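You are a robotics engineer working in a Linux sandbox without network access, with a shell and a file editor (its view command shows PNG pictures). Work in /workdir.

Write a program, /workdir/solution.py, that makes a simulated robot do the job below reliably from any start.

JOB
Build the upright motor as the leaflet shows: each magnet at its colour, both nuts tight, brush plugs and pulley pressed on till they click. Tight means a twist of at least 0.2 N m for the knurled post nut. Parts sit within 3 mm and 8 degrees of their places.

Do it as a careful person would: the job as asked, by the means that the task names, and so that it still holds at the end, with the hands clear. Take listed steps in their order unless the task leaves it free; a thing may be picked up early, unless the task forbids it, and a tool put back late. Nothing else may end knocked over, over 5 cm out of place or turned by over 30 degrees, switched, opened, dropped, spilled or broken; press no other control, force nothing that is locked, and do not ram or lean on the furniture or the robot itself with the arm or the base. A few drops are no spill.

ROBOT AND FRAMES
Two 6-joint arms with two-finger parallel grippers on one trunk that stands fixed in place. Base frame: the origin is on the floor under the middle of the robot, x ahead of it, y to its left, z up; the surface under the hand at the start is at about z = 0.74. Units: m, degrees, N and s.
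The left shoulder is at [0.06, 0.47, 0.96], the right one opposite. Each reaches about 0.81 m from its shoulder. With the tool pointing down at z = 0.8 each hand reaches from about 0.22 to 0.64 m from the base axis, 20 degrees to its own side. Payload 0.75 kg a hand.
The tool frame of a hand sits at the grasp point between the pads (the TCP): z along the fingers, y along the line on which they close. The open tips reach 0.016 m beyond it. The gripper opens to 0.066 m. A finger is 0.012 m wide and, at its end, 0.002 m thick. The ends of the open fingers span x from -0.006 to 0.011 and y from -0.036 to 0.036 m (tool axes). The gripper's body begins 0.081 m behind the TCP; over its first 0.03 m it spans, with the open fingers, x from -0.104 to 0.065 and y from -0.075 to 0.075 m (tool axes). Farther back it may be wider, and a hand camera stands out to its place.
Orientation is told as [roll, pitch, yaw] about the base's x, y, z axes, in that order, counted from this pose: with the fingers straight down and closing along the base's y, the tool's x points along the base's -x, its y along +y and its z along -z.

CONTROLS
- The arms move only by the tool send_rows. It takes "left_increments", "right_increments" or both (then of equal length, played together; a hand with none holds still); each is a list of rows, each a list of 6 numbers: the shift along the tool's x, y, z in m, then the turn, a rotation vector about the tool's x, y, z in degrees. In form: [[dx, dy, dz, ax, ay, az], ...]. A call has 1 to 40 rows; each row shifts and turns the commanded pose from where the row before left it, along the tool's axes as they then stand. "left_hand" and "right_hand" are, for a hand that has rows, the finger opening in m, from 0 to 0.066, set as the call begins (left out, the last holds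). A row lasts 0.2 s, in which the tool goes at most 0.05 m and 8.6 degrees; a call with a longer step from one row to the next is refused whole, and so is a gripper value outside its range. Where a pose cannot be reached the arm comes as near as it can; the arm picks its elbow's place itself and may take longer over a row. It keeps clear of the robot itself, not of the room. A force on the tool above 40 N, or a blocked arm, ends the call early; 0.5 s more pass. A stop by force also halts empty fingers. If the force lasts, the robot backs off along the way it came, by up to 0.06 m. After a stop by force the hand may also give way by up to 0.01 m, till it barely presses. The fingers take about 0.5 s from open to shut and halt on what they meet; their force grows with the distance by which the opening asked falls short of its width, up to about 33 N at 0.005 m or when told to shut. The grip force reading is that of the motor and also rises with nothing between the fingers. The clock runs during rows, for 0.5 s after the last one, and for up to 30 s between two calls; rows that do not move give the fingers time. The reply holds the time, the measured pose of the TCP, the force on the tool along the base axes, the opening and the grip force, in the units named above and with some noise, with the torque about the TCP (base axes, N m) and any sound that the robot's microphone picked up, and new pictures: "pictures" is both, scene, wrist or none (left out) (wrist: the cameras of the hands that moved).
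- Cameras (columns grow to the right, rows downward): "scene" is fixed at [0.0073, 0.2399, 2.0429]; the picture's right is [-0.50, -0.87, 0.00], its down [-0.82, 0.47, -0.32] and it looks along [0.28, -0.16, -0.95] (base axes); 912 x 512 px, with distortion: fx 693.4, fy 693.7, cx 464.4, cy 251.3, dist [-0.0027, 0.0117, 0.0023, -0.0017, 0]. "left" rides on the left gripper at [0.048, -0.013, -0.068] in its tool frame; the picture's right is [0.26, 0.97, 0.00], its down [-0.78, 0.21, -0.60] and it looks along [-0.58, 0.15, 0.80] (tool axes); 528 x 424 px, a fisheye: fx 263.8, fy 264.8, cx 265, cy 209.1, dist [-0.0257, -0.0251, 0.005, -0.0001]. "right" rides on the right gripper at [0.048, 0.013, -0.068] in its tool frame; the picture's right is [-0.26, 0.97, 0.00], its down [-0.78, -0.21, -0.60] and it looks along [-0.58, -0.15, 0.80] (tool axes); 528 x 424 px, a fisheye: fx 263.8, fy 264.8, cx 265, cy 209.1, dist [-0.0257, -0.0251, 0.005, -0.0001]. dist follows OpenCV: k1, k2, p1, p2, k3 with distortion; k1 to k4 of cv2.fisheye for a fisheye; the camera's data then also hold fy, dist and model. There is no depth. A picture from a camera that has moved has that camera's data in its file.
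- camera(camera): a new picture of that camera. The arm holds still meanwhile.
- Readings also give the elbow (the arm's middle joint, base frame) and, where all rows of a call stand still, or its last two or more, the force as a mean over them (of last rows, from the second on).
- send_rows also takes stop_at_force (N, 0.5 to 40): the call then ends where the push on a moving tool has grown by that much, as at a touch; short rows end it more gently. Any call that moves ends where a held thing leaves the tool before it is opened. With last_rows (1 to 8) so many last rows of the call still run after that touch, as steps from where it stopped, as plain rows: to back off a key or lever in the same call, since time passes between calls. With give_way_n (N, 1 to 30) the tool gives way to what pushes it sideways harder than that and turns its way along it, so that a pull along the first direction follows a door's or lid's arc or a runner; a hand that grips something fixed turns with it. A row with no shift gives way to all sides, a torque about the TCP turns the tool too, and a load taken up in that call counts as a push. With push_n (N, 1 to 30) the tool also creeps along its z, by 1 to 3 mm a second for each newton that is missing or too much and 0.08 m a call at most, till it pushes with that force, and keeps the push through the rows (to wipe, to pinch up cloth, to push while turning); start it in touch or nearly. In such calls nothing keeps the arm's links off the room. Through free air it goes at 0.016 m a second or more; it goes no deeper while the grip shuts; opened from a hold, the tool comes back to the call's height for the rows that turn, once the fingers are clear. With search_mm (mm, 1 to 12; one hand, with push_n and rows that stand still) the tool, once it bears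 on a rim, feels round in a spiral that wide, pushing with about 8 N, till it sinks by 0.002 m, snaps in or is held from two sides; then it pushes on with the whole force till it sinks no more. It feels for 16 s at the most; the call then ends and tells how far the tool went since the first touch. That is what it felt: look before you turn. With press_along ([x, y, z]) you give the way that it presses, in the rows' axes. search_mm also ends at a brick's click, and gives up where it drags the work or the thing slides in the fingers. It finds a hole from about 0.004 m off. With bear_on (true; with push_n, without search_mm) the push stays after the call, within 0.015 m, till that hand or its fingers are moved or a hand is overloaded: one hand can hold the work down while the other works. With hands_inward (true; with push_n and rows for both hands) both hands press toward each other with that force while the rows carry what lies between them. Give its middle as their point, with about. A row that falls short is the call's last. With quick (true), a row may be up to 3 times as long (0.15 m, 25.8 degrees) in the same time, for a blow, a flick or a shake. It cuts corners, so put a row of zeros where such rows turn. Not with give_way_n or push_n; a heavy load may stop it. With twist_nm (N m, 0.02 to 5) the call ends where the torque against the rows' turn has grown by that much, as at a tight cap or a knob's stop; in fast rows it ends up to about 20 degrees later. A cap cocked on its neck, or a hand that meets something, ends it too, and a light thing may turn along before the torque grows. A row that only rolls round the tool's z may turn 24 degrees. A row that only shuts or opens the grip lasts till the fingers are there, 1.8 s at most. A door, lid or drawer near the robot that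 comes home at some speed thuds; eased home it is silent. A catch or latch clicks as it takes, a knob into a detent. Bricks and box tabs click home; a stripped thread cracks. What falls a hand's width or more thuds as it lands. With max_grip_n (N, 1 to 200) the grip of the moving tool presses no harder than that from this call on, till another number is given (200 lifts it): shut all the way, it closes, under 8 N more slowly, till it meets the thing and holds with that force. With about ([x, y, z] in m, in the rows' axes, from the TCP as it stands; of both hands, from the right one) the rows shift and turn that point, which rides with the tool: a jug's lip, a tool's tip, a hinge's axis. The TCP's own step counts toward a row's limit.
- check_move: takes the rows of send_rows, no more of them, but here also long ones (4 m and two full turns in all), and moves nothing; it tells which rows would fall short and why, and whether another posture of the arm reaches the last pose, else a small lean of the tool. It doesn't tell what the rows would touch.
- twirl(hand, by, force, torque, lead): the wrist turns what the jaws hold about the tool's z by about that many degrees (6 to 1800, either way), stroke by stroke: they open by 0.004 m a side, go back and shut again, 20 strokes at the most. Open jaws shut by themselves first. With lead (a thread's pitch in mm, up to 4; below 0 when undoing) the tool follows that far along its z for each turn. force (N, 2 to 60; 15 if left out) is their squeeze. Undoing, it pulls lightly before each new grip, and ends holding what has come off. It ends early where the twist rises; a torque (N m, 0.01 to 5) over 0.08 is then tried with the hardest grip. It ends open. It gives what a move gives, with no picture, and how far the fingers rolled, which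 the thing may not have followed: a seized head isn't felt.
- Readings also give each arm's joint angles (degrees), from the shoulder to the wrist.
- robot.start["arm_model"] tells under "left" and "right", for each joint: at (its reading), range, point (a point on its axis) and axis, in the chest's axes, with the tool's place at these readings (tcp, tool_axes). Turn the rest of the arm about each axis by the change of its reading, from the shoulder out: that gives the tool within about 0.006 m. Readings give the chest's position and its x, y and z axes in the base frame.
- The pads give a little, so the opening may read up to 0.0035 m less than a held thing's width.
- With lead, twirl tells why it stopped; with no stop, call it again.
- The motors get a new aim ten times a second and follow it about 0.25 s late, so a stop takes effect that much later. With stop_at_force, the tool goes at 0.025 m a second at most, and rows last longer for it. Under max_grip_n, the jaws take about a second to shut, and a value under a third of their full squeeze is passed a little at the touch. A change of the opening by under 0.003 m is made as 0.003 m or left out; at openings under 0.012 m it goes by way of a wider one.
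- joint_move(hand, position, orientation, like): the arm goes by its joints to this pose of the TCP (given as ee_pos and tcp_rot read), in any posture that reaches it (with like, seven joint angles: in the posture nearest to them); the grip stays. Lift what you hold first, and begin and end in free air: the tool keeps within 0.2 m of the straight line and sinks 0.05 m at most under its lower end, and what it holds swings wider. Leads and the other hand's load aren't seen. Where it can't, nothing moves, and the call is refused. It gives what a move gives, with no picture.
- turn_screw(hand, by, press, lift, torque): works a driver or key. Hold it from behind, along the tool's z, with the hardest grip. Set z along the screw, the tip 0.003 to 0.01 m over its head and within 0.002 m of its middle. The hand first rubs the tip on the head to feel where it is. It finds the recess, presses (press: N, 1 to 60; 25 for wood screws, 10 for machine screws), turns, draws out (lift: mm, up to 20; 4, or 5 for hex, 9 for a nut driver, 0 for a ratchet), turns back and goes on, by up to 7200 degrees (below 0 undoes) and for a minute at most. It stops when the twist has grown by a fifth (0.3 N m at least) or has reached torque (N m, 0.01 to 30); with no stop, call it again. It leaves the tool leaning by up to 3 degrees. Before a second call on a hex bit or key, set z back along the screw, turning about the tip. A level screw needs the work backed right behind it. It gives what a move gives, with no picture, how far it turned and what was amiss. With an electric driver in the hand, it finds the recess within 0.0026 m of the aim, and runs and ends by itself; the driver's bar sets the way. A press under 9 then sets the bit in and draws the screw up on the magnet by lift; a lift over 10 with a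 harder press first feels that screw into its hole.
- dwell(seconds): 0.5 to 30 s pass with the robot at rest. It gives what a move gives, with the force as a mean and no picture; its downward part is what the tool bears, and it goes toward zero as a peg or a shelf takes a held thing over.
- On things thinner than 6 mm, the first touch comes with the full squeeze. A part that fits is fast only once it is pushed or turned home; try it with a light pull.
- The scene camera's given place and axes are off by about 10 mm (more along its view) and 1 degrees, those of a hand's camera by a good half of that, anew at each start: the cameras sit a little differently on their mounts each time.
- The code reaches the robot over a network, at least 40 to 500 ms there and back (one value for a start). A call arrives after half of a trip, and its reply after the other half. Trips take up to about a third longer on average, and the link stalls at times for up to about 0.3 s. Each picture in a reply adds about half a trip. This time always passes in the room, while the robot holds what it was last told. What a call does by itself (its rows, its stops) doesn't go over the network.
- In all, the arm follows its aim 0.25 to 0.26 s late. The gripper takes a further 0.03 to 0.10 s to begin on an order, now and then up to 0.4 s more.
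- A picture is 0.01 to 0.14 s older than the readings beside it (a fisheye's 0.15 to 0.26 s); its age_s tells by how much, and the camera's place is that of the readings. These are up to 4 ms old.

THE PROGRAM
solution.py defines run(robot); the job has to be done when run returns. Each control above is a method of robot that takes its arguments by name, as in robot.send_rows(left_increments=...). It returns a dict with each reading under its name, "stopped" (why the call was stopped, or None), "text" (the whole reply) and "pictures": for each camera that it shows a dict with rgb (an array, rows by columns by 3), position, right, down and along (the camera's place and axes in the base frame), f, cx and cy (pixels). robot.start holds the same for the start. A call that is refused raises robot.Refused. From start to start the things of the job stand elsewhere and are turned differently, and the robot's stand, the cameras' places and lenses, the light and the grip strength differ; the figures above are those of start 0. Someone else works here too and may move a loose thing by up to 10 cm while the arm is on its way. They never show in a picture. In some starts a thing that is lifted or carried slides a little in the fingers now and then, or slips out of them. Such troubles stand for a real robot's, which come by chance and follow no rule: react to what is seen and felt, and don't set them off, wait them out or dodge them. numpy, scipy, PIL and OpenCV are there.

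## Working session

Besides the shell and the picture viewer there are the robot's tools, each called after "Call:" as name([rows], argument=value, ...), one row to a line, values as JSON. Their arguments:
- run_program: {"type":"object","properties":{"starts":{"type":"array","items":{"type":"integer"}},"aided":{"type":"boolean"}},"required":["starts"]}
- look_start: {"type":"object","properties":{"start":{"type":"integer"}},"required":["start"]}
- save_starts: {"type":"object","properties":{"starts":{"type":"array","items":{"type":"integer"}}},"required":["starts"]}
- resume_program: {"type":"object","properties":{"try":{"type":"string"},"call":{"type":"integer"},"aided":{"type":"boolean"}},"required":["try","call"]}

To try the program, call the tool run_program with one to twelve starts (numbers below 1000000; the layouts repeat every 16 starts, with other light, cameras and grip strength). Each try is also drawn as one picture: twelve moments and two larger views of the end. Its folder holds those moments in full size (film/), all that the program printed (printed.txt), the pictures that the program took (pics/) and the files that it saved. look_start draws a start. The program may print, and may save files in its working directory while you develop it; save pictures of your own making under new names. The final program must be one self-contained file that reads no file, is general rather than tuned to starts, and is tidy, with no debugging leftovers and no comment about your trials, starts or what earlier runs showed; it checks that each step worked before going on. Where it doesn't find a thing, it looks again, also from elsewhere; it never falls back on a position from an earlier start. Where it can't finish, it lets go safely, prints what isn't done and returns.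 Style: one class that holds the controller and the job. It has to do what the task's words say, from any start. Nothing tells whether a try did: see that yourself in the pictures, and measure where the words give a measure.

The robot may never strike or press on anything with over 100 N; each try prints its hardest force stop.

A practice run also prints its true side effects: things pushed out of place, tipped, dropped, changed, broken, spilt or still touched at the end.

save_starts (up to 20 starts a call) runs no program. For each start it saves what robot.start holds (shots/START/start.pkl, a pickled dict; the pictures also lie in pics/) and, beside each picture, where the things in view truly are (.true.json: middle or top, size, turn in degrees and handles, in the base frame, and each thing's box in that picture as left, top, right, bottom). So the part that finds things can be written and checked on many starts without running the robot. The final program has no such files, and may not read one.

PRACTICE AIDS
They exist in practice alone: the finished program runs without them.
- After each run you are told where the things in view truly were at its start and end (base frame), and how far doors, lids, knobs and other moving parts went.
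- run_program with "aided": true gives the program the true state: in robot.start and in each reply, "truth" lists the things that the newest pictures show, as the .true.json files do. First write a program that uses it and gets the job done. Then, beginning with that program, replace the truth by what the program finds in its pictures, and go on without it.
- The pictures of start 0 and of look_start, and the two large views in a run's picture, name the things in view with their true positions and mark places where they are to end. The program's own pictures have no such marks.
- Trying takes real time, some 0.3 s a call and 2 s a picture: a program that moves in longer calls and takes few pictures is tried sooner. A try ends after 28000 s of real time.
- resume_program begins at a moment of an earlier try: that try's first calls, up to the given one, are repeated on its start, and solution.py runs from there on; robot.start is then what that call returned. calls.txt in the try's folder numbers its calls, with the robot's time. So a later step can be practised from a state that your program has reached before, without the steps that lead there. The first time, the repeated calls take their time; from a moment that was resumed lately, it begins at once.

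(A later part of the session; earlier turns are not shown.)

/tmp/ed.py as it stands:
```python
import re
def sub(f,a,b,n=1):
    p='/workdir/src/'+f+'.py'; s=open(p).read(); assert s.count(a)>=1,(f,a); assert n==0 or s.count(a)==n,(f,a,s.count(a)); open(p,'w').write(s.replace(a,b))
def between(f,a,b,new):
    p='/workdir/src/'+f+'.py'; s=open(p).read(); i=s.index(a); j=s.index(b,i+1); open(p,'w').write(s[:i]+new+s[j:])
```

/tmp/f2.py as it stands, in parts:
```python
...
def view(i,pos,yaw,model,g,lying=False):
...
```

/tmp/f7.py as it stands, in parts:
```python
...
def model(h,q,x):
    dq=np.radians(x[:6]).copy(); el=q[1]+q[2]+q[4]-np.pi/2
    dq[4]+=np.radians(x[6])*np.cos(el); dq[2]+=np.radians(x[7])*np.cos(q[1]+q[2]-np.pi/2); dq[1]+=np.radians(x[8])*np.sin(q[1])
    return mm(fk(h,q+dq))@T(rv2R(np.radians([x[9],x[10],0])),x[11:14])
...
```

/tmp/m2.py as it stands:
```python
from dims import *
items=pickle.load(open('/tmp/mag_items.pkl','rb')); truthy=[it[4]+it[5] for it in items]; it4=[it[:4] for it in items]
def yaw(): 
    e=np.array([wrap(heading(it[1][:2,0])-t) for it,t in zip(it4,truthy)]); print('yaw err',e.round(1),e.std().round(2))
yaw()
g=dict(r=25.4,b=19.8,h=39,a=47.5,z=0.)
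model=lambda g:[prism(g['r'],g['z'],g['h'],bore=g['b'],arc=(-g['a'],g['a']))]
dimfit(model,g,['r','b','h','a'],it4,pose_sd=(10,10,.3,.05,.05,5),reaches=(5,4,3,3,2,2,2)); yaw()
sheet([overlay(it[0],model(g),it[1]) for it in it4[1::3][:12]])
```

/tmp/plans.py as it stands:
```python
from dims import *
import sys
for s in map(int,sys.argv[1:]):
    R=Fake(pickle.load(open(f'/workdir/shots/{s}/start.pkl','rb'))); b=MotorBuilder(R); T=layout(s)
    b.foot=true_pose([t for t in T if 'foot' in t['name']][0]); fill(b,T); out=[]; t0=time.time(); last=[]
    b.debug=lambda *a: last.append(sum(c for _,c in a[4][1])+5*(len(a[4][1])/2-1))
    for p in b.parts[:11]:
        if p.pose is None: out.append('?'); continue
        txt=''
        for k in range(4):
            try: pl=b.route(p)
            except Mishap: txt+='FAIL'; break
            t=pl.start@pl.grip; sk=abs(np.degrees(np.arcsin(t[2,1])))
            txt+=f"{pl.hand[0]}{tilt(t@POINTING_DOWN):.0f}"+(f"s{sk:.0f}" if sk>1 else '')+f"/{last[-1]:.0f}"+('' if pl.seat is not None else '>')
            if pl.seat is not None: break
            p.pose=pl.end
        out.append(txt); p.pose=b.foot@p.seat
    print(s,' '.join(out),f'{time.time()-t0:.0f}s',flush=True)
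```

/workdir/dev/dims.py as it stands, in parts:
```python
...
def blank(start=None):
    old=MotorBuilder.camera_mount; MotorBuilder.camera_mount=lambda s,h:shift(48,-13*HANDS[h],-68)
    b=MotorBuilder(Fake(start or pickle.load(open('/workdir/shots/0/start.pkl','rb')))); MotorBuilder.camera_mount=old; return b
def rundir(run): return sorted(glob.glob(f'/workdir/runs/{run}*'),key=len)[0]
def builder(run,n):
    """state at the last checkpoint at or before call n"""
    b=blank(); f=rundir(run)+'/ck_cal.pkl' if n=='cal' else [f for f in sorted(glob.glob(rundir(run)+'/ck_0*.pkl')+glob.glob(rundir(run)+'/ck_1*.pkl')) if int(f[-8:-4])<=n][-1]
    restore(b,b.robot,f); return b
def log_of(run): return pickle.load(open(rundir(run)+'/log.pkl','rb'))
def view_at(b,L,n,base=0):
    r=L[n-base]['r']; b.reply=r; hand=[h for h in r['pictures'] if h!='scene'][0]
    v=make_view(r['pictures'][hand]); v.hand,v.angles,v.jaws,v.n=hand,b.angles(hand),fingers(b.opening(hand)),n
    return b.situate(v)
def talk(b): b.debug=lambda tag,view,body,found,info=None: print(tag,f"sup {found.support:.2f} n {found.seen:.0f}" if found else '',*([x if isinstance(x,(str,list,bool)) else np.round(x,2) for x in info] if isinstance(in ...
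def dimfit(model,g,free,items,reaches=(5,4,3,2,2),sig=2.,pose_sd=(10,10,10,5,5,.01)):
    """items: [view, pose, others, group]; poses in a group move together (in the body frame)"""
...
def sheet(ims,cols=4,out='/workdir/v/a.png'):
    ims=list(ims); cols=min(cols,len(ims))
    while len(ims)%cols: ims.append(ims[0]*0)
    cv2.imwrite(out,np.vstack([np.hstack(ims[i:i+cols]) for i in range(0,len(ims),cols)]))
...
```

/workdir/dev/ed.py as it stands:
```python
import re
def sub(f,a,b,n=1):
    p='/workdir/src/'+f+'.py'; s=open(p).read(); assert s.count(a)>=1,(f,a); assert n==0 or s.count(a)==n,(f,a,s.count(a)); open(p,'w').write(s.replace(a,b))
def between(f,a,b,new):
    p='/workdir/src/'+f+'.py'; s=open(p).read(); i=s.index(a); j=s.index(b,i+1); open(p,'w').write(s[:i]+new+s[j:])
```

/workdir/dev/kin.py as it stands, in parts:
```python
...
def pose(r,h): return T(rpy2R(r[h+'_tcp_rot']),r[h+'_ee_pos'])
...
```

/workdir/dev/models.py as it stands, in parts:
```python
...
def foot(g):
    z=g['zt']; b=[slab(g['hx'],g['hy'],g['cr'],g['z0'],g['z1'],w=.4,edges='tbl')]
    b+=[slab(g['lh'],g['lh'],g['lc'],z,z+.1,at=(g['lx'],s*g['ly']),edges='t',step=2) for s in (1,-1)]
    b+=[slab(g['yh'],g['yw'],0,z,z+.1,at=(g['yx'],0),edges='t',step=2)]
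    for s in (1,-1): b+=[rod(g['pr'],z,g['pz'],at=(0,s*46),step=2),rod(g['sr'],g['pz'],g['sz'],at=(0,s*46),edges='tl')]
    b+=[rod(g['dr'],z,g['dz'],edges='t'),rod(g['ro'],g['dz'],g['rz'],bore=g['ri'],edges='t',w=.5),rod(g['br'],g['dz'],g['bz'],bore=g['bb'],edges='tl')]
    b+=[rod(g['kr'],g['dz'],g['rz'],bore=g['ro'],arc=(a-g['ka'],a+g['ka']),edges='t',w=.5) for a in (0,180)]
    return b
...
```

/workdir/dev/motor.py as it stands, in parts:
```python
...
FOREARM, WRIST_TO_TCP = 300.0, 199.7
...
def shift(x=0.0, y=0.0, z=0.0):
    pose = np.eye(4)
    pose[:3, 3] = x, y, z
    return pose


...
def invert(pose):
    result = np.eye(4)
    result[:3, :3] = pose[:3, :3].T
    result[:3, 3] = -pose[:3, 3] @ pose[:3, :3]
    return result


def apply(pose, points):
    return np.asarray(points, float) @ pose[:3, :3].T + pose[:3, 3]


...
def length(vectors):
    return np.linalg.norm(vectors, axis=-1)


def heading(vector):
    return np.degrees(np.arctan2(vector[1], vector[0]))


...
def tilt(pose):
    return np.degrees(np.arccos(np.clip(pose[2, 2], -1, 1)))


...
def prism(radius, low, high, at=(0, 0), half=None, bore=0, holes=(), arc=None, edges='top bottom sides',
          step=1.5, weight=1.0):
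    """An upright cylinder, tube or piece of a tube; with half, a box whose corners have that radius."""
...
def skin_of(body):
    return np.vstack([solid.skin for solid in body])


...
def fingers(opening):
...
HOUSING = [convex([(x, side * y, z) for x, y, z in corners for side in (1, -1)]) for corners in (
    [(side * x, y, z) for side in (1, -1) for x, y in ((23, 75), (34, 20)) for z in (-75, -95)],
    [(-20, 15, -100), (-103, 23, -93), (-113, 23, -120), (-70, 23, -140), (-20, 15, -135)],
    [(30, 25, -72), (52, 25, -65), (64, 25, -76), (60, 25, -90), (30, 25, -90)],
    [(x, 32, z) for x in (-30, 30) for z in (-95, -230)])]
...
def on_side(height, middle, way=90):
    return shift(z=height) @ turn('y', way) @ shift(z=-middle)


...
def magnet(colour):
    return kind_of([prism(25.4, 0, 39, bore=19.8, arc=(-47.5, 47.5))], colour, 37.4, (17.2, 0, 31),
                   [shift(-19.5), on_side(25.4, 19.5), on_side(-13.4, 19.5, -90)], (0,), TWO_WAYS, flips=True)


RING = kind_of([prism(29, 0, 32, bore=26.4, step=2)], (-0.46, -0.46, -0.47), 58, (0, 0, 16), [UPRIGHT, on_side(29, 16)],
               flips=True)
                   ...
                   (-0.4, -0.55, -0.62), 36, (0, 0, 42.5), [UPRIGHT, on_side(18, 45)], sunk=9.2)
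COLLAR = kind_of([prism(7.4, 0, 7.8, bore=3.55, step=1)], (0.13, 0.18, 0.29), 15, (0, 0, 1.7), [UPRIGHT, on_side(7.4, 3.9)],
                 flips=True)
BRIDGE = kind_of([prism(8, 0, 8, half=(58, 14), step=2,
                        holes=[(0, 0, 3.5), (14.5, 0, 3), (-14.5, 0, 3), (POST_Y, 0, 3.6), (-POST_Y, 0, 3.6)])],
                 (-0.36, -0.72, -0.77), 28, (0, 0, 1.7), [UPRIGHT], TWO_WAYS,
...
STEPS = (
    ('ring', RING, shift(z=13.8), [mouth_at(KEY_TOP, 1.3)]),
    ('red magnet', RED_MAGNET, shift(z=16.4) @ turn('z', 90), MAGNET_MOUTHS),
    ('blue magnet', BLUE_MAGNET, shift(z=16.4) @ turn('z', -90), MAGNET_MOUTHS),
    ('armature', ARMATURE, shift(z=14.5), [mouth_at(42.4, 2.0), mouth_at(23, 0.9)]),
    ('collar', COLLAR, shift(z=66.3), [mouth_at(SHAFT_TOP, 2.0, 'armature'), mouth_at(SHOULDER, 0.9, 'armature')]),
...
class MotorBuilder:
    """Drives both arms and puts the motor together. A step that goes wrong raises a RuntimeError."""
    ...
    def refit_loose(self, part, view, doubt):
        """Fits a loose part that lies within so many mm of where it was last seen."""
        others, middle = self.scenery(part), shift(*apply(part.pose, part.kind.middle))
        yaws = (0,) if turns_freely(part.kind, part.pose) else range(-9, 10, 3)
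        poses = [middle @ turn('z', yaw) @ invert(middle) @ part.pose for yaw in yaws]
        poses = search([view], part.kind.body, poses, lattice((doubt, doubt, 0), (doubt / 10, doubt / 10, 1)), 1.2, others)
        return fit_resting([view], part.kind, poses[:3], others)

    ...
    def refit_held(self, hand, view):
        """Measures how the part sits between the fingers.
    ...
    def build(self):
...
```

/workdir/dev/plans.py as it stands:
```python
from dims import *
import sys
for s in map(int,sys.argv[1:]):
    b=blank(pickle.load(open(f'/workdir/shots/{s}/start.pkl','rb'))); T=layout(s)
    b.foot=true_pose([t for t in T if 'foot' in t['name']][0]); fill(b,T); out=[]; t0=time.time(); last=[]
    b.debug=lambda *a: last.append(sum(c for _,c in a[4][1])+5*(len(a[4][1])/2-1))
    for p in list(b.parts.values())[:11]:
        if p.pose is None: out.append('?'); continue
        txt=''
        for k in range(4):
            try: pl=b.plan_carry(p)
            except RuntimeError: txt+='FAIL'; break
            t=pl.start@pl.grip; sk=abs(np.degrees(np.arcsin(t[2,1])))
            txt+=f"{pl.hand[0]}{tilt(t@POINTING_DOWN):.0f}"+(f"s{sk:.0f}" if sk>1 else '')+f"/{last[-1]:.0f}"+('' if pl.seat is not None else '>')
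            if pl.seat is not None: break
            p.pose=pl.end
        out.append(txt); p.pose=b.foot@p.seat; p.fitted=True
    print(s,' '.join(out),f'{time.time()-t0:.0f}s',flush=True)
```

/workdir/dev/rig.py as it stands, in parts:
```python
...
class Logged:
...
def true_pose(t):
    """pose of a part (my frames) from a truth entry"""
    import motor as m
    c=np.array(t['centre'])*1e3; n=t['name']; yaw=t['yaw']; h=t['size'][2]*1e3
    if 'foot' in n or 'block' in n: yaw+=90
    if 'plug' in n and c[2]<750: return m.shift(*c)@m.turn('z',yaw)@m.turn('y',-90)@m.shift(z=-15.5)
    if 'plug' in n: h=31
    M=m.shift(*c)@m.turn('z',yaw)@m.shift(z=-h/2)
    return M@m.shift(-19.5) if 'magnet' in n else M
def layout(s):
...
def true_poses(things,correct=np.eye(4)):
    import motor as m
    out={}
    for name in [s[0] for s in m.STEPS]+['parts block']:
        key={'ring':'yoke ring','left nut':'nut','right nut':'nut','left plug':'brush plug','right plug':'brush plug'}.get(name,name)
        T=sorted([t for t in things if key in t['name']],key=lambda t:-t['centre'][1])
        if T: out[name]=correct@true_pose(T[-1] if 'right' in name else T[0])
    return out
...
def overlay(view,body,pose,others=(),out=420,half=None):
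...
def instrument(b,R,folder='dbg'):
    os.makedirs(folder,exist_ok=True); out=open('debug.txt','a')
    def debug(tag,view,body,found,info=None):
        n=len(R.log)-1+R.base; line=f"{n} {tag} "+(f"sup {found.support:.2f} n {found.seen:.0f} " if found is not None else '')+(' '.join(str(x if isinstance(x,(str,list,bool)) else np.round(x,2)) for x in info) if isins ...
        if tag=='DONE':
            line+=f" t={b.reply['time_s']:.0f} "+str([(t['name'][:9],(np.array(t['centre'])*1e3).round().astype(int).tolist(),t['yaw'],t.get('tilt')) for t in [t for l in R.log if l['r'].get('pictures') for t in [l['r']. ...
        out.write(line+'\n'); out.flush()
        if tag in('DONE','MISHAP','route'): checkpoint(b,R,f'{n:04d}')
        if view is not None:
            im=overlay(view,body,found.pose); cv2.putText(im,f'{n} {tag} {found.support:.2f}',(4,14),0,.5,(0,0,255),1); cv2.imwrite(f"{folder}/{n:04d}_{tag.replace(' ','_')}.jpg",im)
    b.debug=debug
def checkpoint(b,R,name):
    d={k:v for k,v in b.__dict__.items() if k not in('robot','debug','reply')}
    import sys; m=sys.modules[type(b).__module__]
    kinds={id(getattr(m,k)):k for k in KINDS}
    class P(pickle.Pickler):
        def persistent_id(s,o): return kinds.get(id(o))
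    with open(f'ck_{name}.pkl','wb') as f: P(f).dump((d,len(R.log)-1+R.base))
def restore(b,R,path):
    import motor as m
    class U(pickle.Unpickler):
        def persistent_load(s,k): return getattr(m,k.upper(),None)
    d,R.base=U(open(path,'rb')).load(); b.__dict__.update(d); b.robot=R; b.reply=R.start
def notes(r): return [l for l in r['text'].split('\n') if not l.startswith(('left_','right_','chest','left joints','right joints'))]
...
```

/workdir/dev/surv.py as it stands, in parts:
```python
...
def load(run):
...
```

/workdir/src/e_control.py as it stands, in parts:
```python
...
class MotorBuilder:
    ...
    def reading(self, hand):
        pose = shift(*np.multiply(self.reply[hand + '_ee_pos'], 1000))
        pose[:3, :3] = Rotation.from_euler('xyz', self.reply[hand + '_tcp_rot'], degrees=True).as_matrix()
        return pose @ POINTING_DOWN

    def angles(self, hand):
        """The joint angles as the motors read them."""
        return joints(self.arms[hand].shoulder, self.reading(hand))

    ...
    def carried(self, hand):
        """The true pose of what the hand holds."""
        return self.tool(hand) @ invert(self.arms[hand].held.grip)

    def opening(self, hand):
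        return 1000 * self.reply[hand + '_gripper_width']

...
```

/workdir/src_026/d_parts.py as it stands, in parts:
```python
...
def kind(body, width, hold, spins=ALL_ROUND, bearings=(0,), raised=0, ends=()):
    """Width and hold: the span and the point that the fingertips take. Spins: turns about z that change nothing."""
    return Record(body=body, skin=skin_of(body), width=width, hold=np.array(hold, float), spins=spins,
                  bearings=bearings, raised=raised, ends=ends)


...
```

View /workdir/v/a.png

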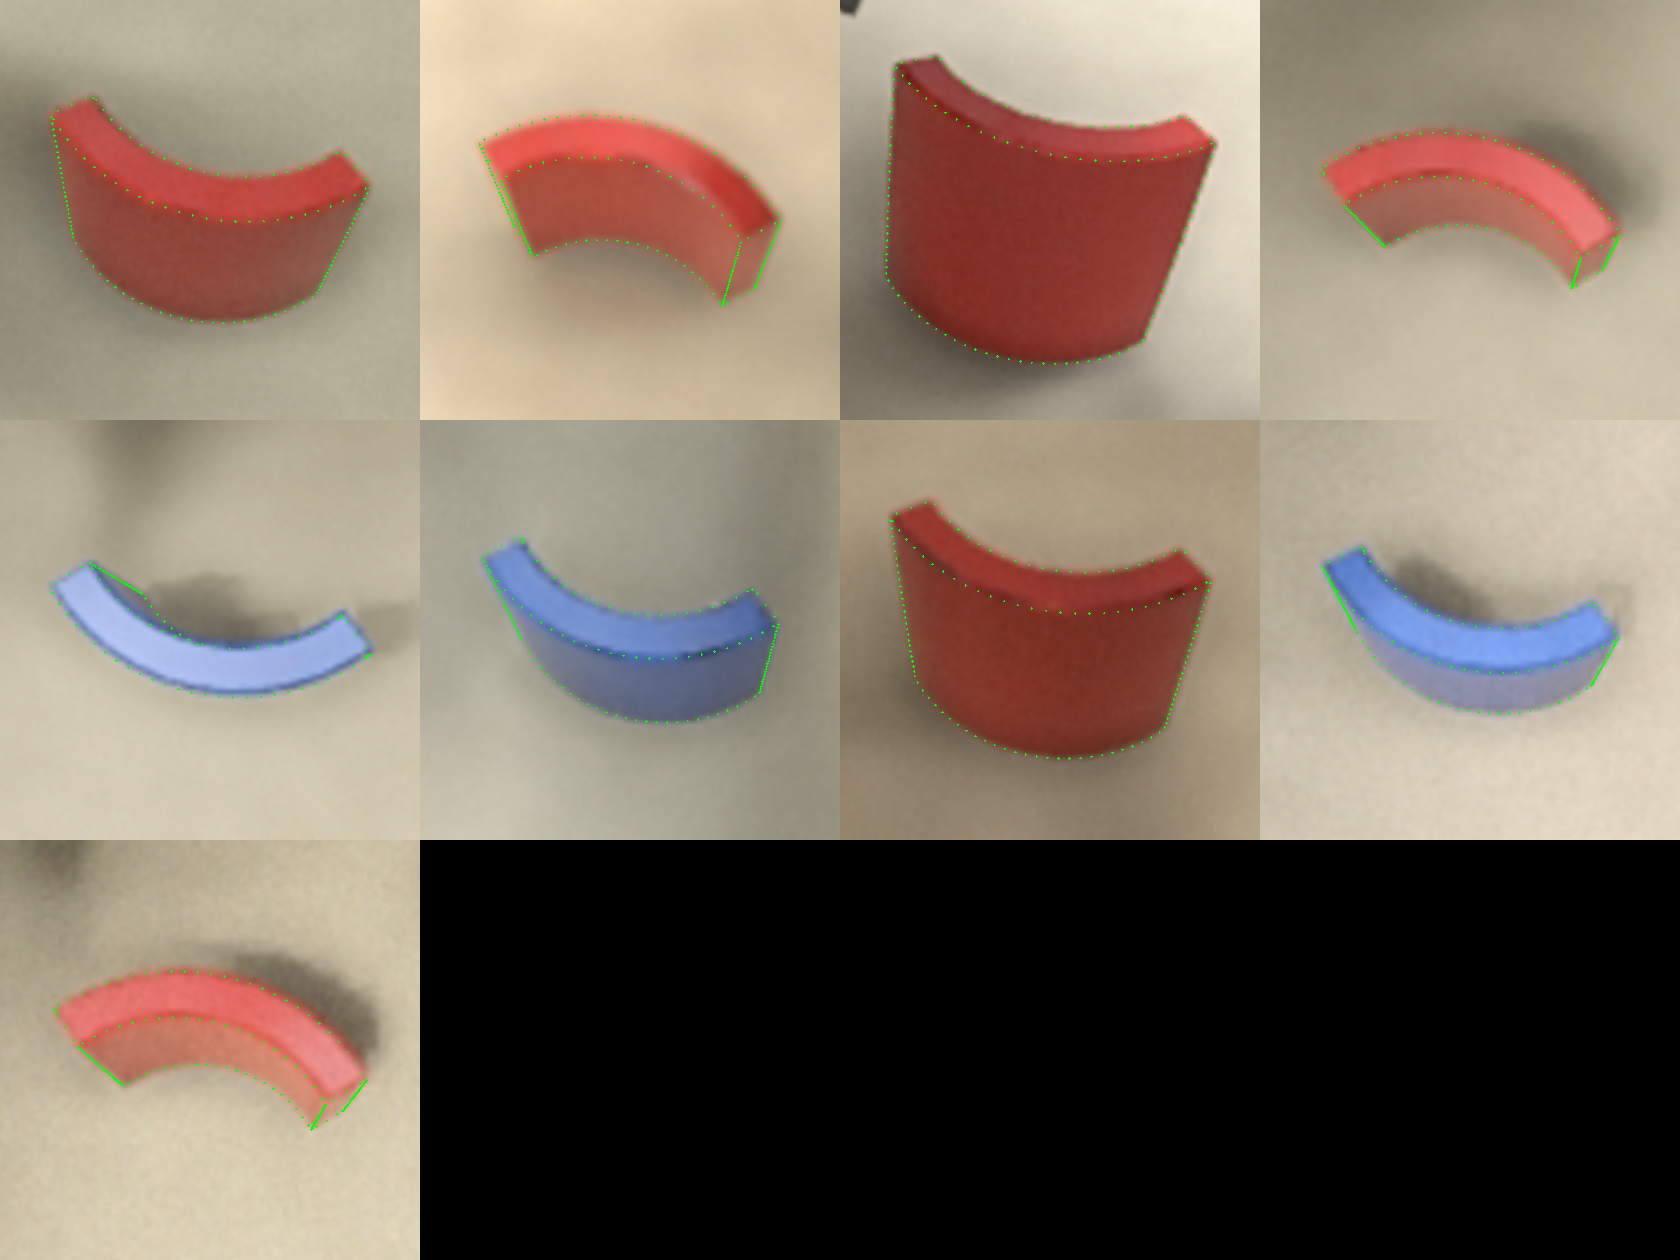

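```bash
cd /workdir && cat >> /tmp/m2.py <<'EOF'
print(np.array([it[1][2,3]-o[1][2,3] for it,o in zip(it4,items)]).round(1))
print(np.array([tilt(it[1]) for it,o in zip(it4,items)]).round(1))
EOF
./py /tmp/m2.py | tail -2; dev/g 030_start12 150 400 | tail -22 | cut -c1-130; dev/g 030_start10 430 600 | grep -v "spotted.* 180.0\|foot sup\|host" | tail -62 | cut -c1-130
```

```text
[-0.3  0.3  0.2  0.6 -0.7 -1.  -0.2  0.9 -0.3  0.3  0.3  0.7  0.3  0.  -0.3 -0.4 -0.2 -0.6 -1.  -1.1  0.4  0.9 -0.   0.4  0.3  0.5  0.1  0.1]
[0.  0.  0.  0.1 0.  0.1 0.  0.1 0.  0.  0.1 0.1 0.  0.  0.  0.  0.1 0.  0.  0.1 0.1 0.1 0.1 0.1 0.  0.  0.1 0.1]
199 held sup 0.81 n 74 [-0.09 -0.29 0. -0.01 4.51 0.06] loose [-0.08 -0.42 0.39] slide 0.04
204 held sup 0.79 n 76 [0.04 0. 0.02 -0.09 -4.78 0.12] loose [0.09 0.04 -0.51] slide -0.04
204 foot sup 0.83 n 335 [-0.71 0.05 -0.42 -0.04 0. 0.13]
204 host sup 0.70 n 271 armature [0.05 -0.05 -0.06 -0.26 0.07 0.]
209 held sup 0.77 n 75 [-0.01 0.05 0.05 -0.02 -0.66 0.01] loose [0.06 -0.02 -0.43] slide 0.01
209 foot sup 0.83 n 337 [-0.4 0.06 0.07 -0. 0.01 0.02]
209 host sup 0.73 n 248 armature [0.05 -0. -0.09 -0.2 0.2 -0.]
210 dry [0.4 -0.3 6.61]
211 peck 112.46 [0. 0.] [1.02 0.04 -4.9] [0.9, 1.0, 1.1] 13.8
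212 lower 102.46 [0.89 -0.63 -1.12] [0.9, 0.6, 2.3]
213 dry [1.3 -0.22 1.48]
214 peck 99.46 [0. 0.] [1.02 -0.7 -5.33] [1.2, 1.6, 1.8] 13.8
215 lower 63.26 [0.54 0.09 1.94] [1.9, 2.2, 6.6]
218 foot sup 0.82 n 309 [0.47 0.25 -0.3 -0.01 -0. 0.]
218 placed sup 0.94 n 86 [-0.08 -0.3 0.25 0.53 -1.45 0.]
218 DONE collar t=675 [('white thr', [450, -41, 810], -104.0, 0), ('motor foo', [450, -40, 786], -90.0, 0)]
218 MISHAP no arm can take the bridge to its place
218 MISHAP no arm can take the bridge to its place
218 MISHAP no arm can take the bridge to its place
218 MISHAP no arm can take the bridge to its place
218 MISHAP no arm can take the bridge to its place
218 MISHAP no arm can take the bridge to its place
445 DONE left plug t=1450 [('black bru', [399, 25, 822], -134.0, 0), ('black bru', [476, -107, 746], -117.0, 90), ('motor foo', [3
445 route right plug [('r', 0.3), ('r', 0.9), ('l', 3.8), ('l', 2.8)] 10.0 10.0 13
448 rest sup 0.90 n 110 right plug [0.04 0.02 0.25 0.27 0. -0.]
451 rest sup 0.80 n 120 right plug [0.14 -0.18 0.26 0.01 0. 0.]
452 at grasp [-0.24 0.55 -0. -0.03 0.06 0.06]
453 shut 11.5 33.0
455 held sup 0.79 n 93 [-0.37 -0.08 0.05 0.12 1.04 0.45] loose [-0.37 -0.11 0.48] slide 0.41
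458 held sup 0.82 n 93 [0.04 -0. 0.05 0.01 0.4 0.04] loose [0.07 -0.04 0.63] slide -0.22
460 set down [-0.22 2.49 1.11 0.05 -0.14 0.48]
462 route right plug [('l', 3.8), ('l', 2.8)] 50.0 40.0 13
467 rest sup 0.93 n 104 right plug [0.09 0.62 -3.1 0.55 -0. 0.]
470 rest sup 0.87 n 88 right plug [0.51 -0.09 -0.42 0.05 0. -0.]
471 reach ["left hand out of reach, approached as far as the arm can: row 5 (row 5: the arm would meet the robot's body; short by 
472 reach ["left hand out of reach, approached as far as the arm can: row 6 (row 6: the arm would meet the robot's body; short by 
473 reach ["left hand out of reach, approached as far as the arm can: row 6 (row 6: the arm would meet the robot's body; short by 
473 unsettled [-9.99 -1.25 -8.46 0.19 -0.19 -0.15]
473 at grasp [-9.93 -1.19 -8.47 0.19 -0.19 -0.15]
474 shut 0.0 25.8
475 MISHAP the right plug was not gripped well
485 spotted sup 0.85 n 243 right plug 0.81 [-110.74 -176.6 6.2] 90.0
485 route right plug [('r', 0.4), ('r', 0.2), ('l', 3.8), ('l', 2.8)] 0.0 0.0 13
487 rest sup 0.80 n 120 right plug [0. 0.01 0.11 0.46 0. 0.]
489 rest sup 0.78 n 129 right plug [-0.01 -0.03 -0.05 0.07 -0. -0.]
491 at grasp [0.12 -1.51 0.88 0.44 0.2 -0.09]
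492 shut 11.5 33.1
494 held sup 0.81 n 92 [-0.27 -0.16 -0.01 -0.16 -2. 0.04] loose [-0.26 -0.15 -0.15] slide 0.45
496 held sup 0.78 n 92 [0.01 -0. 0.01 0.01 -0.31 0.06] loose [0.14 0.09 -0.79] slide 0.06
499 set down [0.53 -1.34 0.29 -0.02 0.21 0.33]
501 route right plug [('l', 3.8), ('l', 2.8)] 50.0 40.0 13
506 rest sup 0.95 n 112 right plug [-0. 2.5 -0.43 -0.05 -0. 0.]
512 unsettled [-0.93 0.64 0.79 0.03 0.26 0.18]
513 rest sup 0.86 n 89 right plug [0.38 -0.56 -1.74 -0.14 0. 0.]
514 reach ["left hand out of reach, approached as far as the arm can: row 4 (row 4: the arm would meet the robot's body; short by 
515 reach ["left hand out of reach, approached as far as the arm can: row 5 (row 5: the arm would meet the robot's body; short by 
516 reach ["left hand out of reach, approached as far as the arm can: row 5 (row 5: the arm would meet the robot's body; short by 
516 unsettled [-12. 0.65 -9.96 0.08 -0.14 -0.15]
516 at grasp [-11.96 0.68 -9.97 0.08 -0.14 -0.15]
517 shut 0.0 25.1
518 MISHAP the right plug was not gripped well
529 spotted sup 0.88 n 320 right plug 0.85 [-91.42 -58.69 5.94] 90.0
529 route right plug [('l', 3.8), ('l', 2.8)] 50.0 40.0 13
533 rest sup 0.97 n 40 right plug [0.02 -0.43 -1.74 0.44 -0. -0.]
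539 rest sup 0.85 n 88 right plug [0.6 -0.36 -2.15 0.36 0. -0.]
540 reach ["left hand out of reach, approached as far as the arm can: row 4 (row 4: the arm would meet the robot's body; short by 
541 reach ["left hand out of reach, approached as far as the arm can: row 5 (row 5: the arm would meet the robot's body; short by 
542 reach ["left hand out of reach, approached as far as the arm can: row 5 (row 5: the arm would meet the robot's body; short by 
542 unsettled [-10.57 1.71 -11.2 -0.06 0.26 -0.2]
542 at grasp [-10.64 1.7 -11.18 -0.06 0.26 -0.2]
543 shut 0.0 25.8
544 MISHAP the right plug was not gripped well
555 spotted sup 0.82 n 303 right plug 0.79 [-91.04 -68.83 6.01] 90.0
555 route right plug [('l', 3.8), ('l', 2.8)] 50.0 40.0 13
559 rest sup 0.00 n 0 right plug [-0. -14.57 12.04 -9. 0. -0.]
559 MISHAP the right plug is not where it was
570 spotted sup 0.86 n 320 right plug 0.84 [-91.39 -68.74 5.91] 90.0
570 route right plug [('l', 3.8), ('l', 2.8)] 50.0 40.0 13
574 rest sup 0.00 n 0 right plug [0. -14.59 12.02 -9. 0. 0.]
574 MISHAP the right plug is not where it was
585 spotted sup 0.88 n 320 right plug 0.85 [-91.31 -68.96 6.06] 90.0
585 route right plug [('l', 3.8), ('l', 2.8)] 50.0 40.0 13
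589 rest sup 0.00 n 0 right plug [-0. -14.65 11.96 -9. -0. -0.]
589 MISHAP the right plug is not where it was
```

```bash
cd /workdir && cat > /tmp/a.py <<'EOF'
from dims import *
np.set_printoptions(precision=0)
L=log_of('030_start10'); b=builder('030_start10',462)
for n in (465,466,467,470,471,473,506,513,514,533,540,557,558,559):
    b.reply=L[n]['r']; T=b.reading('left'); q=b.angles('left')
    P=apply(T,skin_of(fingers(b.opening('left'))+HOUSING)); low=P[P[:,2]<866]
    w=apply(T,[0,0,-WRIST_TO_TCP])
    print(n,'tcp',T[:3,3],'z',(T[:3,2]*100),'x',T[:3,0]*100,'wrist',w,'q',q,'w %.0f'%b.opening('left'),'minx',low[low[:,0].argmin()] if len(low) else None,[x[-60:] for x in notes(L[n]['r']) if 'reach' in x])
print(b.arms['left'].offsets, b.foot[:3,3])
b=builder('030_start12',218); talk(b)
print({k:apply(p.pose,p.kind.middle).round() for k,p in b.parts.items() if not p.fitted}, heading(b.parts['bridge'].pose[:2,0]), b.foot[:3,3])
EOF
./py /tmp/a.py; ./py dev/plans.py 12; ./show 030_start12 p:000_scene; ls runs/030_start12/pics | head -3; ls shots/12/pics
```

```text
465 tcp [422. 177. 972.] z [ 49.  18. -85.] x [-86.  23. -45.] wrist [ 324.  142. 1142.] q [-51.  15.  93.  33.  65. -53.] w 66 minx None []
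466 tcp [ 294. -109.  812.] z [ 75. -26. -61.] x [-58.  21. -79.] wrist [145. -58. 935.] q [ -81.   54.   67.   64.   51. -101.] w 66 minx [184. -97. 820.] []
467 tcp [ 294. -109.  812.] z [ 75. -26. -61.] x [-58.  21. -79.] wrist [145. -58. 935.] q [ -81.   54.   67.   64.   51. -101.] w 66 minx [184. -97. 820.] []
470 tcp [ 294. -109.  779.] z [ 75. -25. -61.] x [-58.  20. -79.] wrist [145. -59. 902.] q [ -81.   58.   66.   66.   50. -105.] w 39 minx [184. -98. 787.] []
471 tcp [ 295. -114.  776.] z [ 75. -27. -61.] x [-58.  19. -79.] wrist [146. -61. 898.] q [ -81.   59.   65.   67.   49. -106.] w 39 minx [ 185. -103.  783.] ["uld meet the robot's body; short by 0.003 m and 0.0 degrees)"]
473 tcp [ 295. -111.  775.] z [ 74. -26. -62.] x [-58.  20. -79.] wrist [146. -59. 898.] q [ -81.   58.   65.   66.   49. -105.] w 39 minx [185. -99. 783.] ["uld meet the robot's body; short by 0.003 m and 0.0 degrees)"]
506 tcp [291. -58. 836.] z [ 80.   1. -61.] x [-61.  -1. -80.] wrist [132. -59. 957.] q [ -82.   51.   68.   59.   68. -111.] w 66 minx [183. -34. 842.] []
513 tcp [295. -51. 780.] z [ 78.  -0. -62.] x [-62.  -1. -78.] wrist [138. -51. 904.] q [ -81.   56.   70.   61.   63. -116.] w 39 minx [187. -26. 789.] []
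514 tcp [295. -55. 777.] z [ 79.  -1. -62.] x [-62.  -2. -79.] wrist [138. -53. 901.] q [ -81.   57.   68.   61.   63. -116.] w 39 minx [187. -30. 785.] ["uld meet the robot's body; short by 0.004 m and 0.0 degrees)"]
533 tcp [291. -54. 871.] z [ 79.  -1. -61.] x [-61.  -1. -79.] wrist [133. -52. 993.] q [ -82.   46.   70.   58.   68. -108.] w 66 minx [298. -89. 856.] []
540 tcp [294. -54. 778.] z [ 79.  -1. -62.] x [-62.  -2. -79.] wrist [137. -53. 901.] q [ -82.   57.   69.   61.   63. -116.] w 39 minx [186. -29. 786.] ["uld meet the robot's body; short by 0.004 m and 0.0 degrees)"]
557 tcp [ 405.  197. 1108.] z [ 40.  33. -86.] x [-91.   3. -41.] wrist [ 326.  131. 1279.] q [-52.  15.  67.  31.  98. -50.] w 66 minx None []
558 tcp [291. -67. 907.] z [ 79.  -0. -61.] x [-61.  -1. -79.] wrist [ 133.  -66. 1028.] q [ -82.   46.   63.   56.   72. -101.] w 66 minx None []
559 tcp [291. -67. 906.] z [ 79.  -0. -61.] x [-61.  -1. -79.] wrist [ 133.  -66. 1028.] q [ -82.   46.   63.   56.   72. -101.] w 66 minx None []
[ 1. -0.  1. -2. -1.  2.] [401.  10. 739.]
{'bridge': array([585.,  60., 743.]), 'left nut': array([ 355., -233.,  746.]), 'right nut': array([ 498., -189.,  747.]), 'left plug': array([ 550., -249.,  746.]), 'right plug': array([ 670., -248.,  746.]), 'pulley': array([ 473., -238.,  746.]), 'parts block': array([ 594., -136.,  751.])} 65.66176365125628 [458. -38. 739.]
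12 l20/2 l20/6 r5/2 l25/3 r10/2 r35/20>l30/4 r15/2 r0/0 r21s8/15>r45/7 r0/11>l40/6 r10/1 4s
000_left.json
000_left.png
000_right.json
000_left.json
000_left.png
000_left.true.json
000_right.json
000_right.png
000_right.true.json
000_scene.json
000_scene.png
000_scene.true.json
```

```bash
cd /workdir && cp dev/motor.py dev/motor030.py && cat /tmp/src_028/[a-z]_*.py > dev/motor028.py
./py - <<'EOF'
s=open('dev/rig.py').read()
s=s.replace("    b.debug=debug\n","    b.debug=debug; record_cases(b,R)\n")
s=s.replace("def checkpoint(b,R,name):","""def record_cases(b,R):
    os.makedirs('cases',exist_ok=True)
    def wrap(name):
        old=getattr(b,name)
        def f(*a):
            checkpoint(b,R,f"cases/{len(R.log)-1+R.base:04d}_{name}_{a[0] if isinstance(a[0],str) else getattr(a[0],'name','')}".replace(' ','-')); return old(*a)
        setattr(b,name,f)
    for name in 'confirm refit_held refit_motor refit_host gap_under'.split(): wrap(name)
def checkpoint(b,R,name):""")
s=s.replace("if k not in('robot','debug','reply')}","if k not in('robot','debug','reply') and not callable(v)}")
s=s.replace("open(f'ck_{name}.pkl','wb')","open(f'{name}.pkl' if '/' in name else f'ck_{name}.pkl','wb')")
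open('dev/rig.py','w').write(s)
EOF
cat > dev/replay.py <<'EOF'
"""replay.py RUN MODULE: feeds a run's logged replies to the code of that time, to record cases"""
import sys,os,pickle,importlib
from rig import *
m=importlib.import_module(sys.argv[2]); os.chdir('/workdir/runs/'+sys.argv[1]); L=pickle.load(open('log.pkl','rb'))
class Tape:
    class Refused(Exception): pass
    start=L[0]['r']; n=0
    def send_rows(s,**k):
        s.n+=1; assert set(k)==set(L[s.n]['kw']),(s.n,k,L[s.n]['kw']); return L[s.n]['r']
R=Logged(Tape()); b=m.MotorBuilder(R); record_cases(b,R); b.build(); print(sys.argv[1],len(R.log),len(L))
EOF
(for r in 030_start1 030_start5 030_start8 028_start0 028_start1; do ./py dev/replay.py $r motor${r:0:3} 2>&1 | tail -1; done > /tmp/r1.txt &
for r in 030_start10 030_start12 028_start19 028_start13; do ./py dev/replay.py $r motor${r:0:3} 2>&1 | tail -1; done > /tmp/r2.txt; wait); cat /tmp/r1.txt /tmp/r2.txt; ls runs/030_start5/cases | wc -l; du -sh runs/030_start5/cases
```

```text
030_start1 534 534
030_start5 566 566
030_start8 382 382
028_start0 151 151
028_start1 318 318
030_start10 592 592
030_start12 221 221
028_start19 860 860
028_start13 126 126
171
3.3M	runs/030_start5/cases
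```

```bash
cd /workdir && cat > dev/cases.py <<'EOF'
"""iterate over recorded measurement cases with the current code"""
from dims import *
import fnmatch
def runs(pat='*'): return [d.split('/')[-2] for p in pat.split(',') for d in sorted(glob.glob(f'/workdir/runs/{p}*/cases'))]
def cases(pattern,pat='*',keep=lambda b,part:True):
    for run in runs(pat):
        files=sorted(glob.glob(f'{rundir(run)}/cases/*.pkl')); sel=[f for f in files if fnmatch.fnmatch(os.path.basename(f)[5:-4],pattern)]
        if not sel or not os.path.exists(rundir(run)+'/log.pkl'): continue
        L=log_of(run); b=blank(); restore(b,b.robot,files[0])
        ft=[t for l in L[:50] for t in l['r'].get('truth',[]) if 'foot' in t['name']]
        C=b.foot@invert(true_pose(ft[-1])) if ft else None; sight0=len(b.sightings)
        for f in sel:
            restore(b,b.robot,f); n=b.robot.base; name=os.path.basename(f)[:-4].split('_')[-1].replace('-',' ')
            for p in b.parts.values(): p.mouths=([s[3] for s in STEPS if s[0]==p.name]+[None])[0]; p.seat=([s[2] for s in STEPS if s[0]==p.name]+[None])[0]
            r=L[n]['r']; hand=[h for h in r['pictures'] if h!='scene'][0]
            part=b.parts.get(name) or b.arms[hand].held
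            if not keep(b,part): continue
            v=view_at(b,L,n); b.debug=lambda *a:None
            if b.arms[hand].held and 'refit_held' not in f: v.obstacles.append((b.arms[hand].held.kind.body,b.carried(hand)))
            t=None
            if part is not None and C is not None and b.surveys==1:
                key={'ring':'yoke ring'}.get(part.name,part.name.replace('left ','').replace('right ',''))
                at=apply(b.carried(hand) if b.arms[hand].held is part else part.pose,part.kind.middle)
                ts=[dict(t,at=apply(C,np.array(t['centre'])*1e3),yaw=t['yaw']+heading(C[:2,0])) for t in r.get('truth',[]) if key in t['name'] and 'centre' in t and 'panel' not in t['name']]
                t=min(ts,key=lambda t:length(t['at']-at),default=None)
            yield Record(run=run,n=n,b=b,view=v,hand=hand,part=part,truth=t,C=C,reply=r)
        del L
EOF
cat > /tmp/d1.py <<'EOF'
from cases import *
D={}
for c in cases('confirm_*'):
    if 'magnet' in c.part.name: continue
    f=c.b.refit_loose(c.part,c.view,12); c.view.maps={}
    if f.support>.6 and f.seen>30: D.setdefault(c.part.name.split()[-1],[]).append([c.view,f.pose,[],(c.run,c.n)])
for k,v in D.items(): pickle.dump(v[:26],open(f'/tmp/it_{k}.pkl','wb')); print(k,len(v))
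EOF
./py /tmp/d1.py; cat > /tmp/d2.py <<'EOF'
from dims import *
def go(k,model,g,free=None,sd=(10,10,.3,.05,.05,.01)):
    it=pickle.load(open(f'/tmp/it_{k}.pkl','rb')); z=[i[1][2,3] for i in it]; print(k,g); dimfit(model,g,free or list(g),it,pose_sd=sd,reaches=(3,3,2,2,2)); print('  dz',np.mean([i[1][2,3] for i in it])-np.mean(z))
    return [overlay(i[0],model(g),i[1]) for i in it[1::4][:2]]
ims=[]
ims+=go('ring',lambda g:[prism(g['r'],0,g['h'],bore=g['b'],step=2)],dict(r=29,h=32,b=26.4))
ims+=go('collar',lambda g:[prism(g['r'],0,g['h'],bore=g['b'],step=1)],dict(r=7.4,h=7.8,b=3.55))
ims+=go('nut',lambda g:[prism(6,0,3.2,edges=''),prism(g['r'],g['l'],g['h'],bore=g['b'],step=1)],dict(r=12.1,l=3.2,h=13,b=3.15))
ims+=go('bridge',lambda g:[prism(g['c'],0,g['h'],half=(g['x'],g['y']),step=2,holes=[(0,0,g['r0']),(14.5,0,g['r1']),(-14.5,0,g['r1']),(46,0,g['r2']),(-46,0,g['r2'])])],dict(c=8,h=8,x=58,y=14,r0=3.5,r1=3,r2=3.6),sd=(10,10,.3,.05,.05,3))
sheet(ims)
EOF
./py /tmp/d2.py
```

```text
ring 16
armature 20
collar 8
bridge 6
nut 12
plug 28
pulley 4
ring {'r': 29, 'h': 32, 'b': 26.4}
med res 0.325 {'r': '28.64±0.02', 'h': '32.58±0.03', 'b': '26.11±0.01'}
  dz 0.0007908876885949212
collar {'r': 7.4, 'h': 7.8, 'b': 3.55}
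med res 0.317 {'r': '7.24±0.02', 'h': '8.58±0.08', 'b': '3.50±0.02'}
  dz -0.010689703178286436
nut {'r': 12.1, 'l': 3.2, 'h': 13, 'b': 3.15}
med res 0.219 {'r': '12.14±0.04', 'l': '3.73±0.37', 'h': '13.03±0.33', 'b': '3.15±0.02'}
  dz 0.0062367346615701535
bridge {'c': 8, 'h': 8, 'x': 58, 'y': 14, 'r0': 3.5, 'r1': 3, 'r2': 3.6}
med res 0.249 {'c': '8.19±0.11', 'h': '7.80±0.09', 'x': '57.98±0.05', 'y': '14.03±0.01', 'r0': '3.60±0.03', 'r1': '3.08±0.02', 'r2': '3.69±0.02'}
  dz 0.11178886624986717
```

View /workdir/v/a.png

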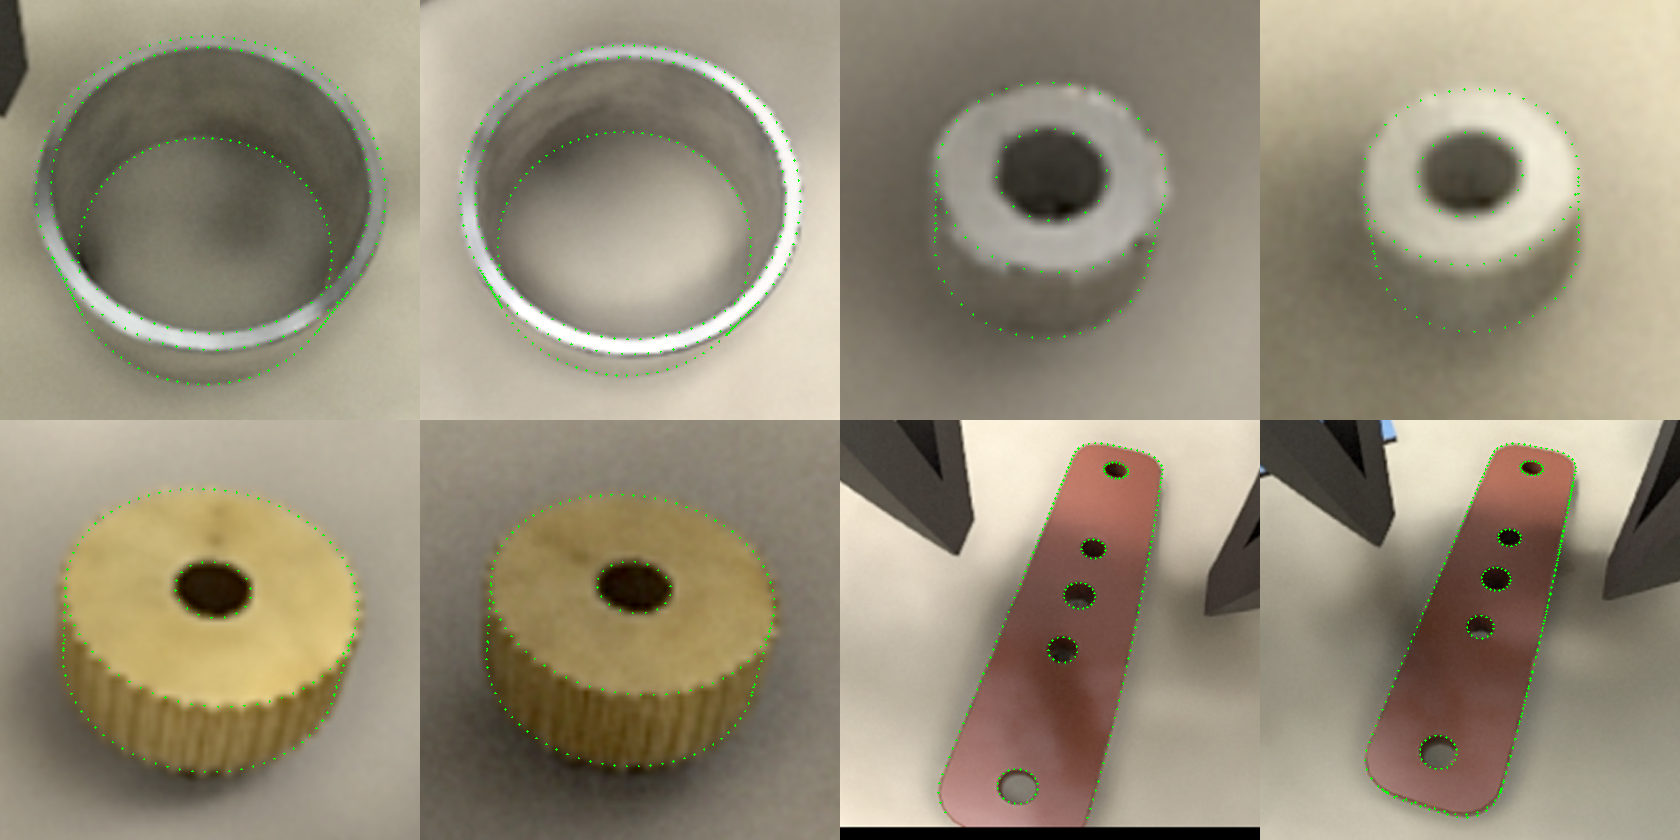

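```bash
cd /workdir && cat > /tmp/e2.py <<'EOF'
from ed import *
sub('d_parts',"prism(25.4, 0, 39, bore=19.8, arc=(-47.5, 47.5))], colour, 37.4, (17.2, 0, 31)","prism(25.1, 0, 38.6, bore=19.75, arc=(-47.2, 47.2))], colour, 36.8, (17.1, 0, 30.6)")
sub('d_parts',"[shift(-19.5), on_side(25.4, 19.5), on_side(-13.4, 19.5, -90)]","[shift(-19.3), on_side(25.1, 19.3), on_side(-13.4, 19.3, -90)]")
sub('d_parts',"prism(29, 0, 32, bore=26.4, step=2)","prism(28.8, 0, 32.2, bore=26.25, step=2)")
sub('d_parts',"prism(7.4, 0, 7.8, bore=3.55, step=1)","prism(7.3, 0, 8.2, bore=3.5, step=1)")
sub('d_parts',"[(0, 0, 3.5), (14.5, 0, 3), (-14.5, 0, 3), (POST_Y, 0, 3.6), (-POST_Y, 0, 3.6)]","[(0, 0, 3.6), (14.5, 0, 3.1), (-14.5, 0, 3.1), (POST_Y, 0, 3.7), (-POST_Y, 0, 3.7)]")
EOF
./py /tmp/e2.py; ./build; sed -i 's/M@m.shift(-19.5) if/M@m.shift(-19.3) if/' dev/rig.py; cat > dev/held.py <<'EOF'
"""held.py NAME RUNS: in-hand fits against the truth, chained through each carry"""
from cases import *
np.set_printoptions(precision=1)
last=None; rows=[]; V=os.environ.get('V')
for c in cases('refit_held_*',sys.argv[2],lambda b,p:sys.argv[1] in p.name):
    p,b=c.part,c.b; key=(c.run,p.name,p.home.tobytes())
    if last and last[0]==key: p.grip=last[1]; p.__dict__.update(last[2])
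    elif 'magnet' in p.name and c.run<'031':
        prev=[x for x in glob.glob(rundir(c.run)+'/cases/*confirm*') if int(x[-100:].split('/')[-1][:4])<c.n]; L=log_of(c.run); b2=blank(); restore(b2,b2.robot,max(prev)); q=b2.parts[p.name]
        f=b2.refit_loose(q,view_at(b2,L,b2.robot.base),6); f.pose[2,3]=q.pose[2,3]; y=p.grip[1,3]; p.grip=invert(f.pose)@p.home@p.grip; p.grip[1,3]=y; del L
    out=[]; b.debug=lambda tag,view,body,found,info=None: out.append((found,info))
    before=b.carried(c.hand); ok=b.refit_held(c.hand,c.view); M=b.carried(c.hand); last=(key,p.grip,{k:v for k,v in p.__dict__.items() if k.startswith('ref')})
    if c.truth is None: continue
    t=c.truth; e=apply(M,p.kind.middle)-t['at']; et=tilt(M)-t.get('tilt',0); ey=wrap(heading(M[:2,0])-t['yaw']) if 'magnet' in p.name else 0
    if p.kind is BRIDGE: ey=wrap(2*(heading(M[:2,0])-t['yaw']))/2
    bad=length(e[:2])>1.8 or abs(e[2])>2 or abs(et)>3 or abs(ey)>2.5 or not ok
    rows.append([*e,et,ey,out[-1][0].support])
    if bad or V: print(c.run,c.n,p.name,'%.2f'%out[-1][0].support,'err',e,'tilt %.1f/%d'%(tilt(M),t.get('tilt',0)),'yaw %.1f'%ey,'moved',apply(M,p.kind.middle)-apply(before,p.kind.middle))
rows=np.array(rows); print(len(rows),'mean',rows.mean(0).round(2),'sd',rows.std(0).round(2))
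EOF
./py dev/held.py magnet '*'
```

```text
028_start0 84 red magnet 0.79 err [-0.7  1.1 -1.2] tilt 10.8/0 yaw 1.4 moved [-0.6  2.2 -1.5]
028_start0 99 red magnet 0.66 err [-0.3  2.4 -1.9] tilt 8.2/7 yaw -1.0 moved [-0.2 -0.4 -0.2]
028_start0 117 red magnet 0.76 err [ 0.4  0.4 -2.1] tilt 5.9/5 yaw -3.3 moved [ 0.9  0.2 -3.7]
028_start0 128 red magnet 0.72 err [-0.7 -3.8  0.3] tilt 13.5/5 yaw -0.2 moved [-0.8 -3.6  0.2]
028_start0 130 red magnet 0.79 err [-0.9 -4.3  0.2] tilt 14.8/5 yaw -0.4 moved [-0.2 -0.3  0.1]
030_start1 107 blue magnet 0.88 err [ 1.6 -3.2 -6. ] tilt 7.9/0 yaw 3.6 moved [ 1.1 -2.6 -5.7]
030_start1 113 blue magnet 0.81 err [ 1.9 -3.1 -6.1] tilt 3.3/5 yaw 3.9 moved [-0.   0.2 -0. ]
030_start1 119 blue magnet 0.66 err [  2.   -8.5 -10.5] tilt 13.9/9 yaw 0.6 moved [ 0.1 -4.3 -4.8]
030_start5 95 red magnet 0.83 err [-0.3  0.9 -0.3] tilt 5.0/0 yaw 0.8 moved [ 0.   1.4 -0.1]
030_start5 113 blue magnet 0.81 err [-0.8 -2.1 -4.9] tilt 2.2/1 yaw 0.5 moved [-0.1 -0.8 -4.3]
030_start5 117 blue magnet 0.74 err [-0.4  1.  -3.5] tilt 1.2/0 yaw 1.4 moved [-0.1 -0.1 -0. ]
030_start5 120 blue magnet 0.71 err [ 0.4  1.5 -3.4] tilt 1.4/0 yaw 2.5 moved [0.1 0.  0.1]
030_start8 104 red magnet 0.80 err [0.7 1.2 3.3] tilt 6.7/6 yaw -2.6 moved [ 0.4 -1.   2.6]
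70 mean [ 0.1 -0.4 -0.7  0.7  0.1  0.8] sd [0.7 1.5 1.9 2.4 1.1 0.1]
```

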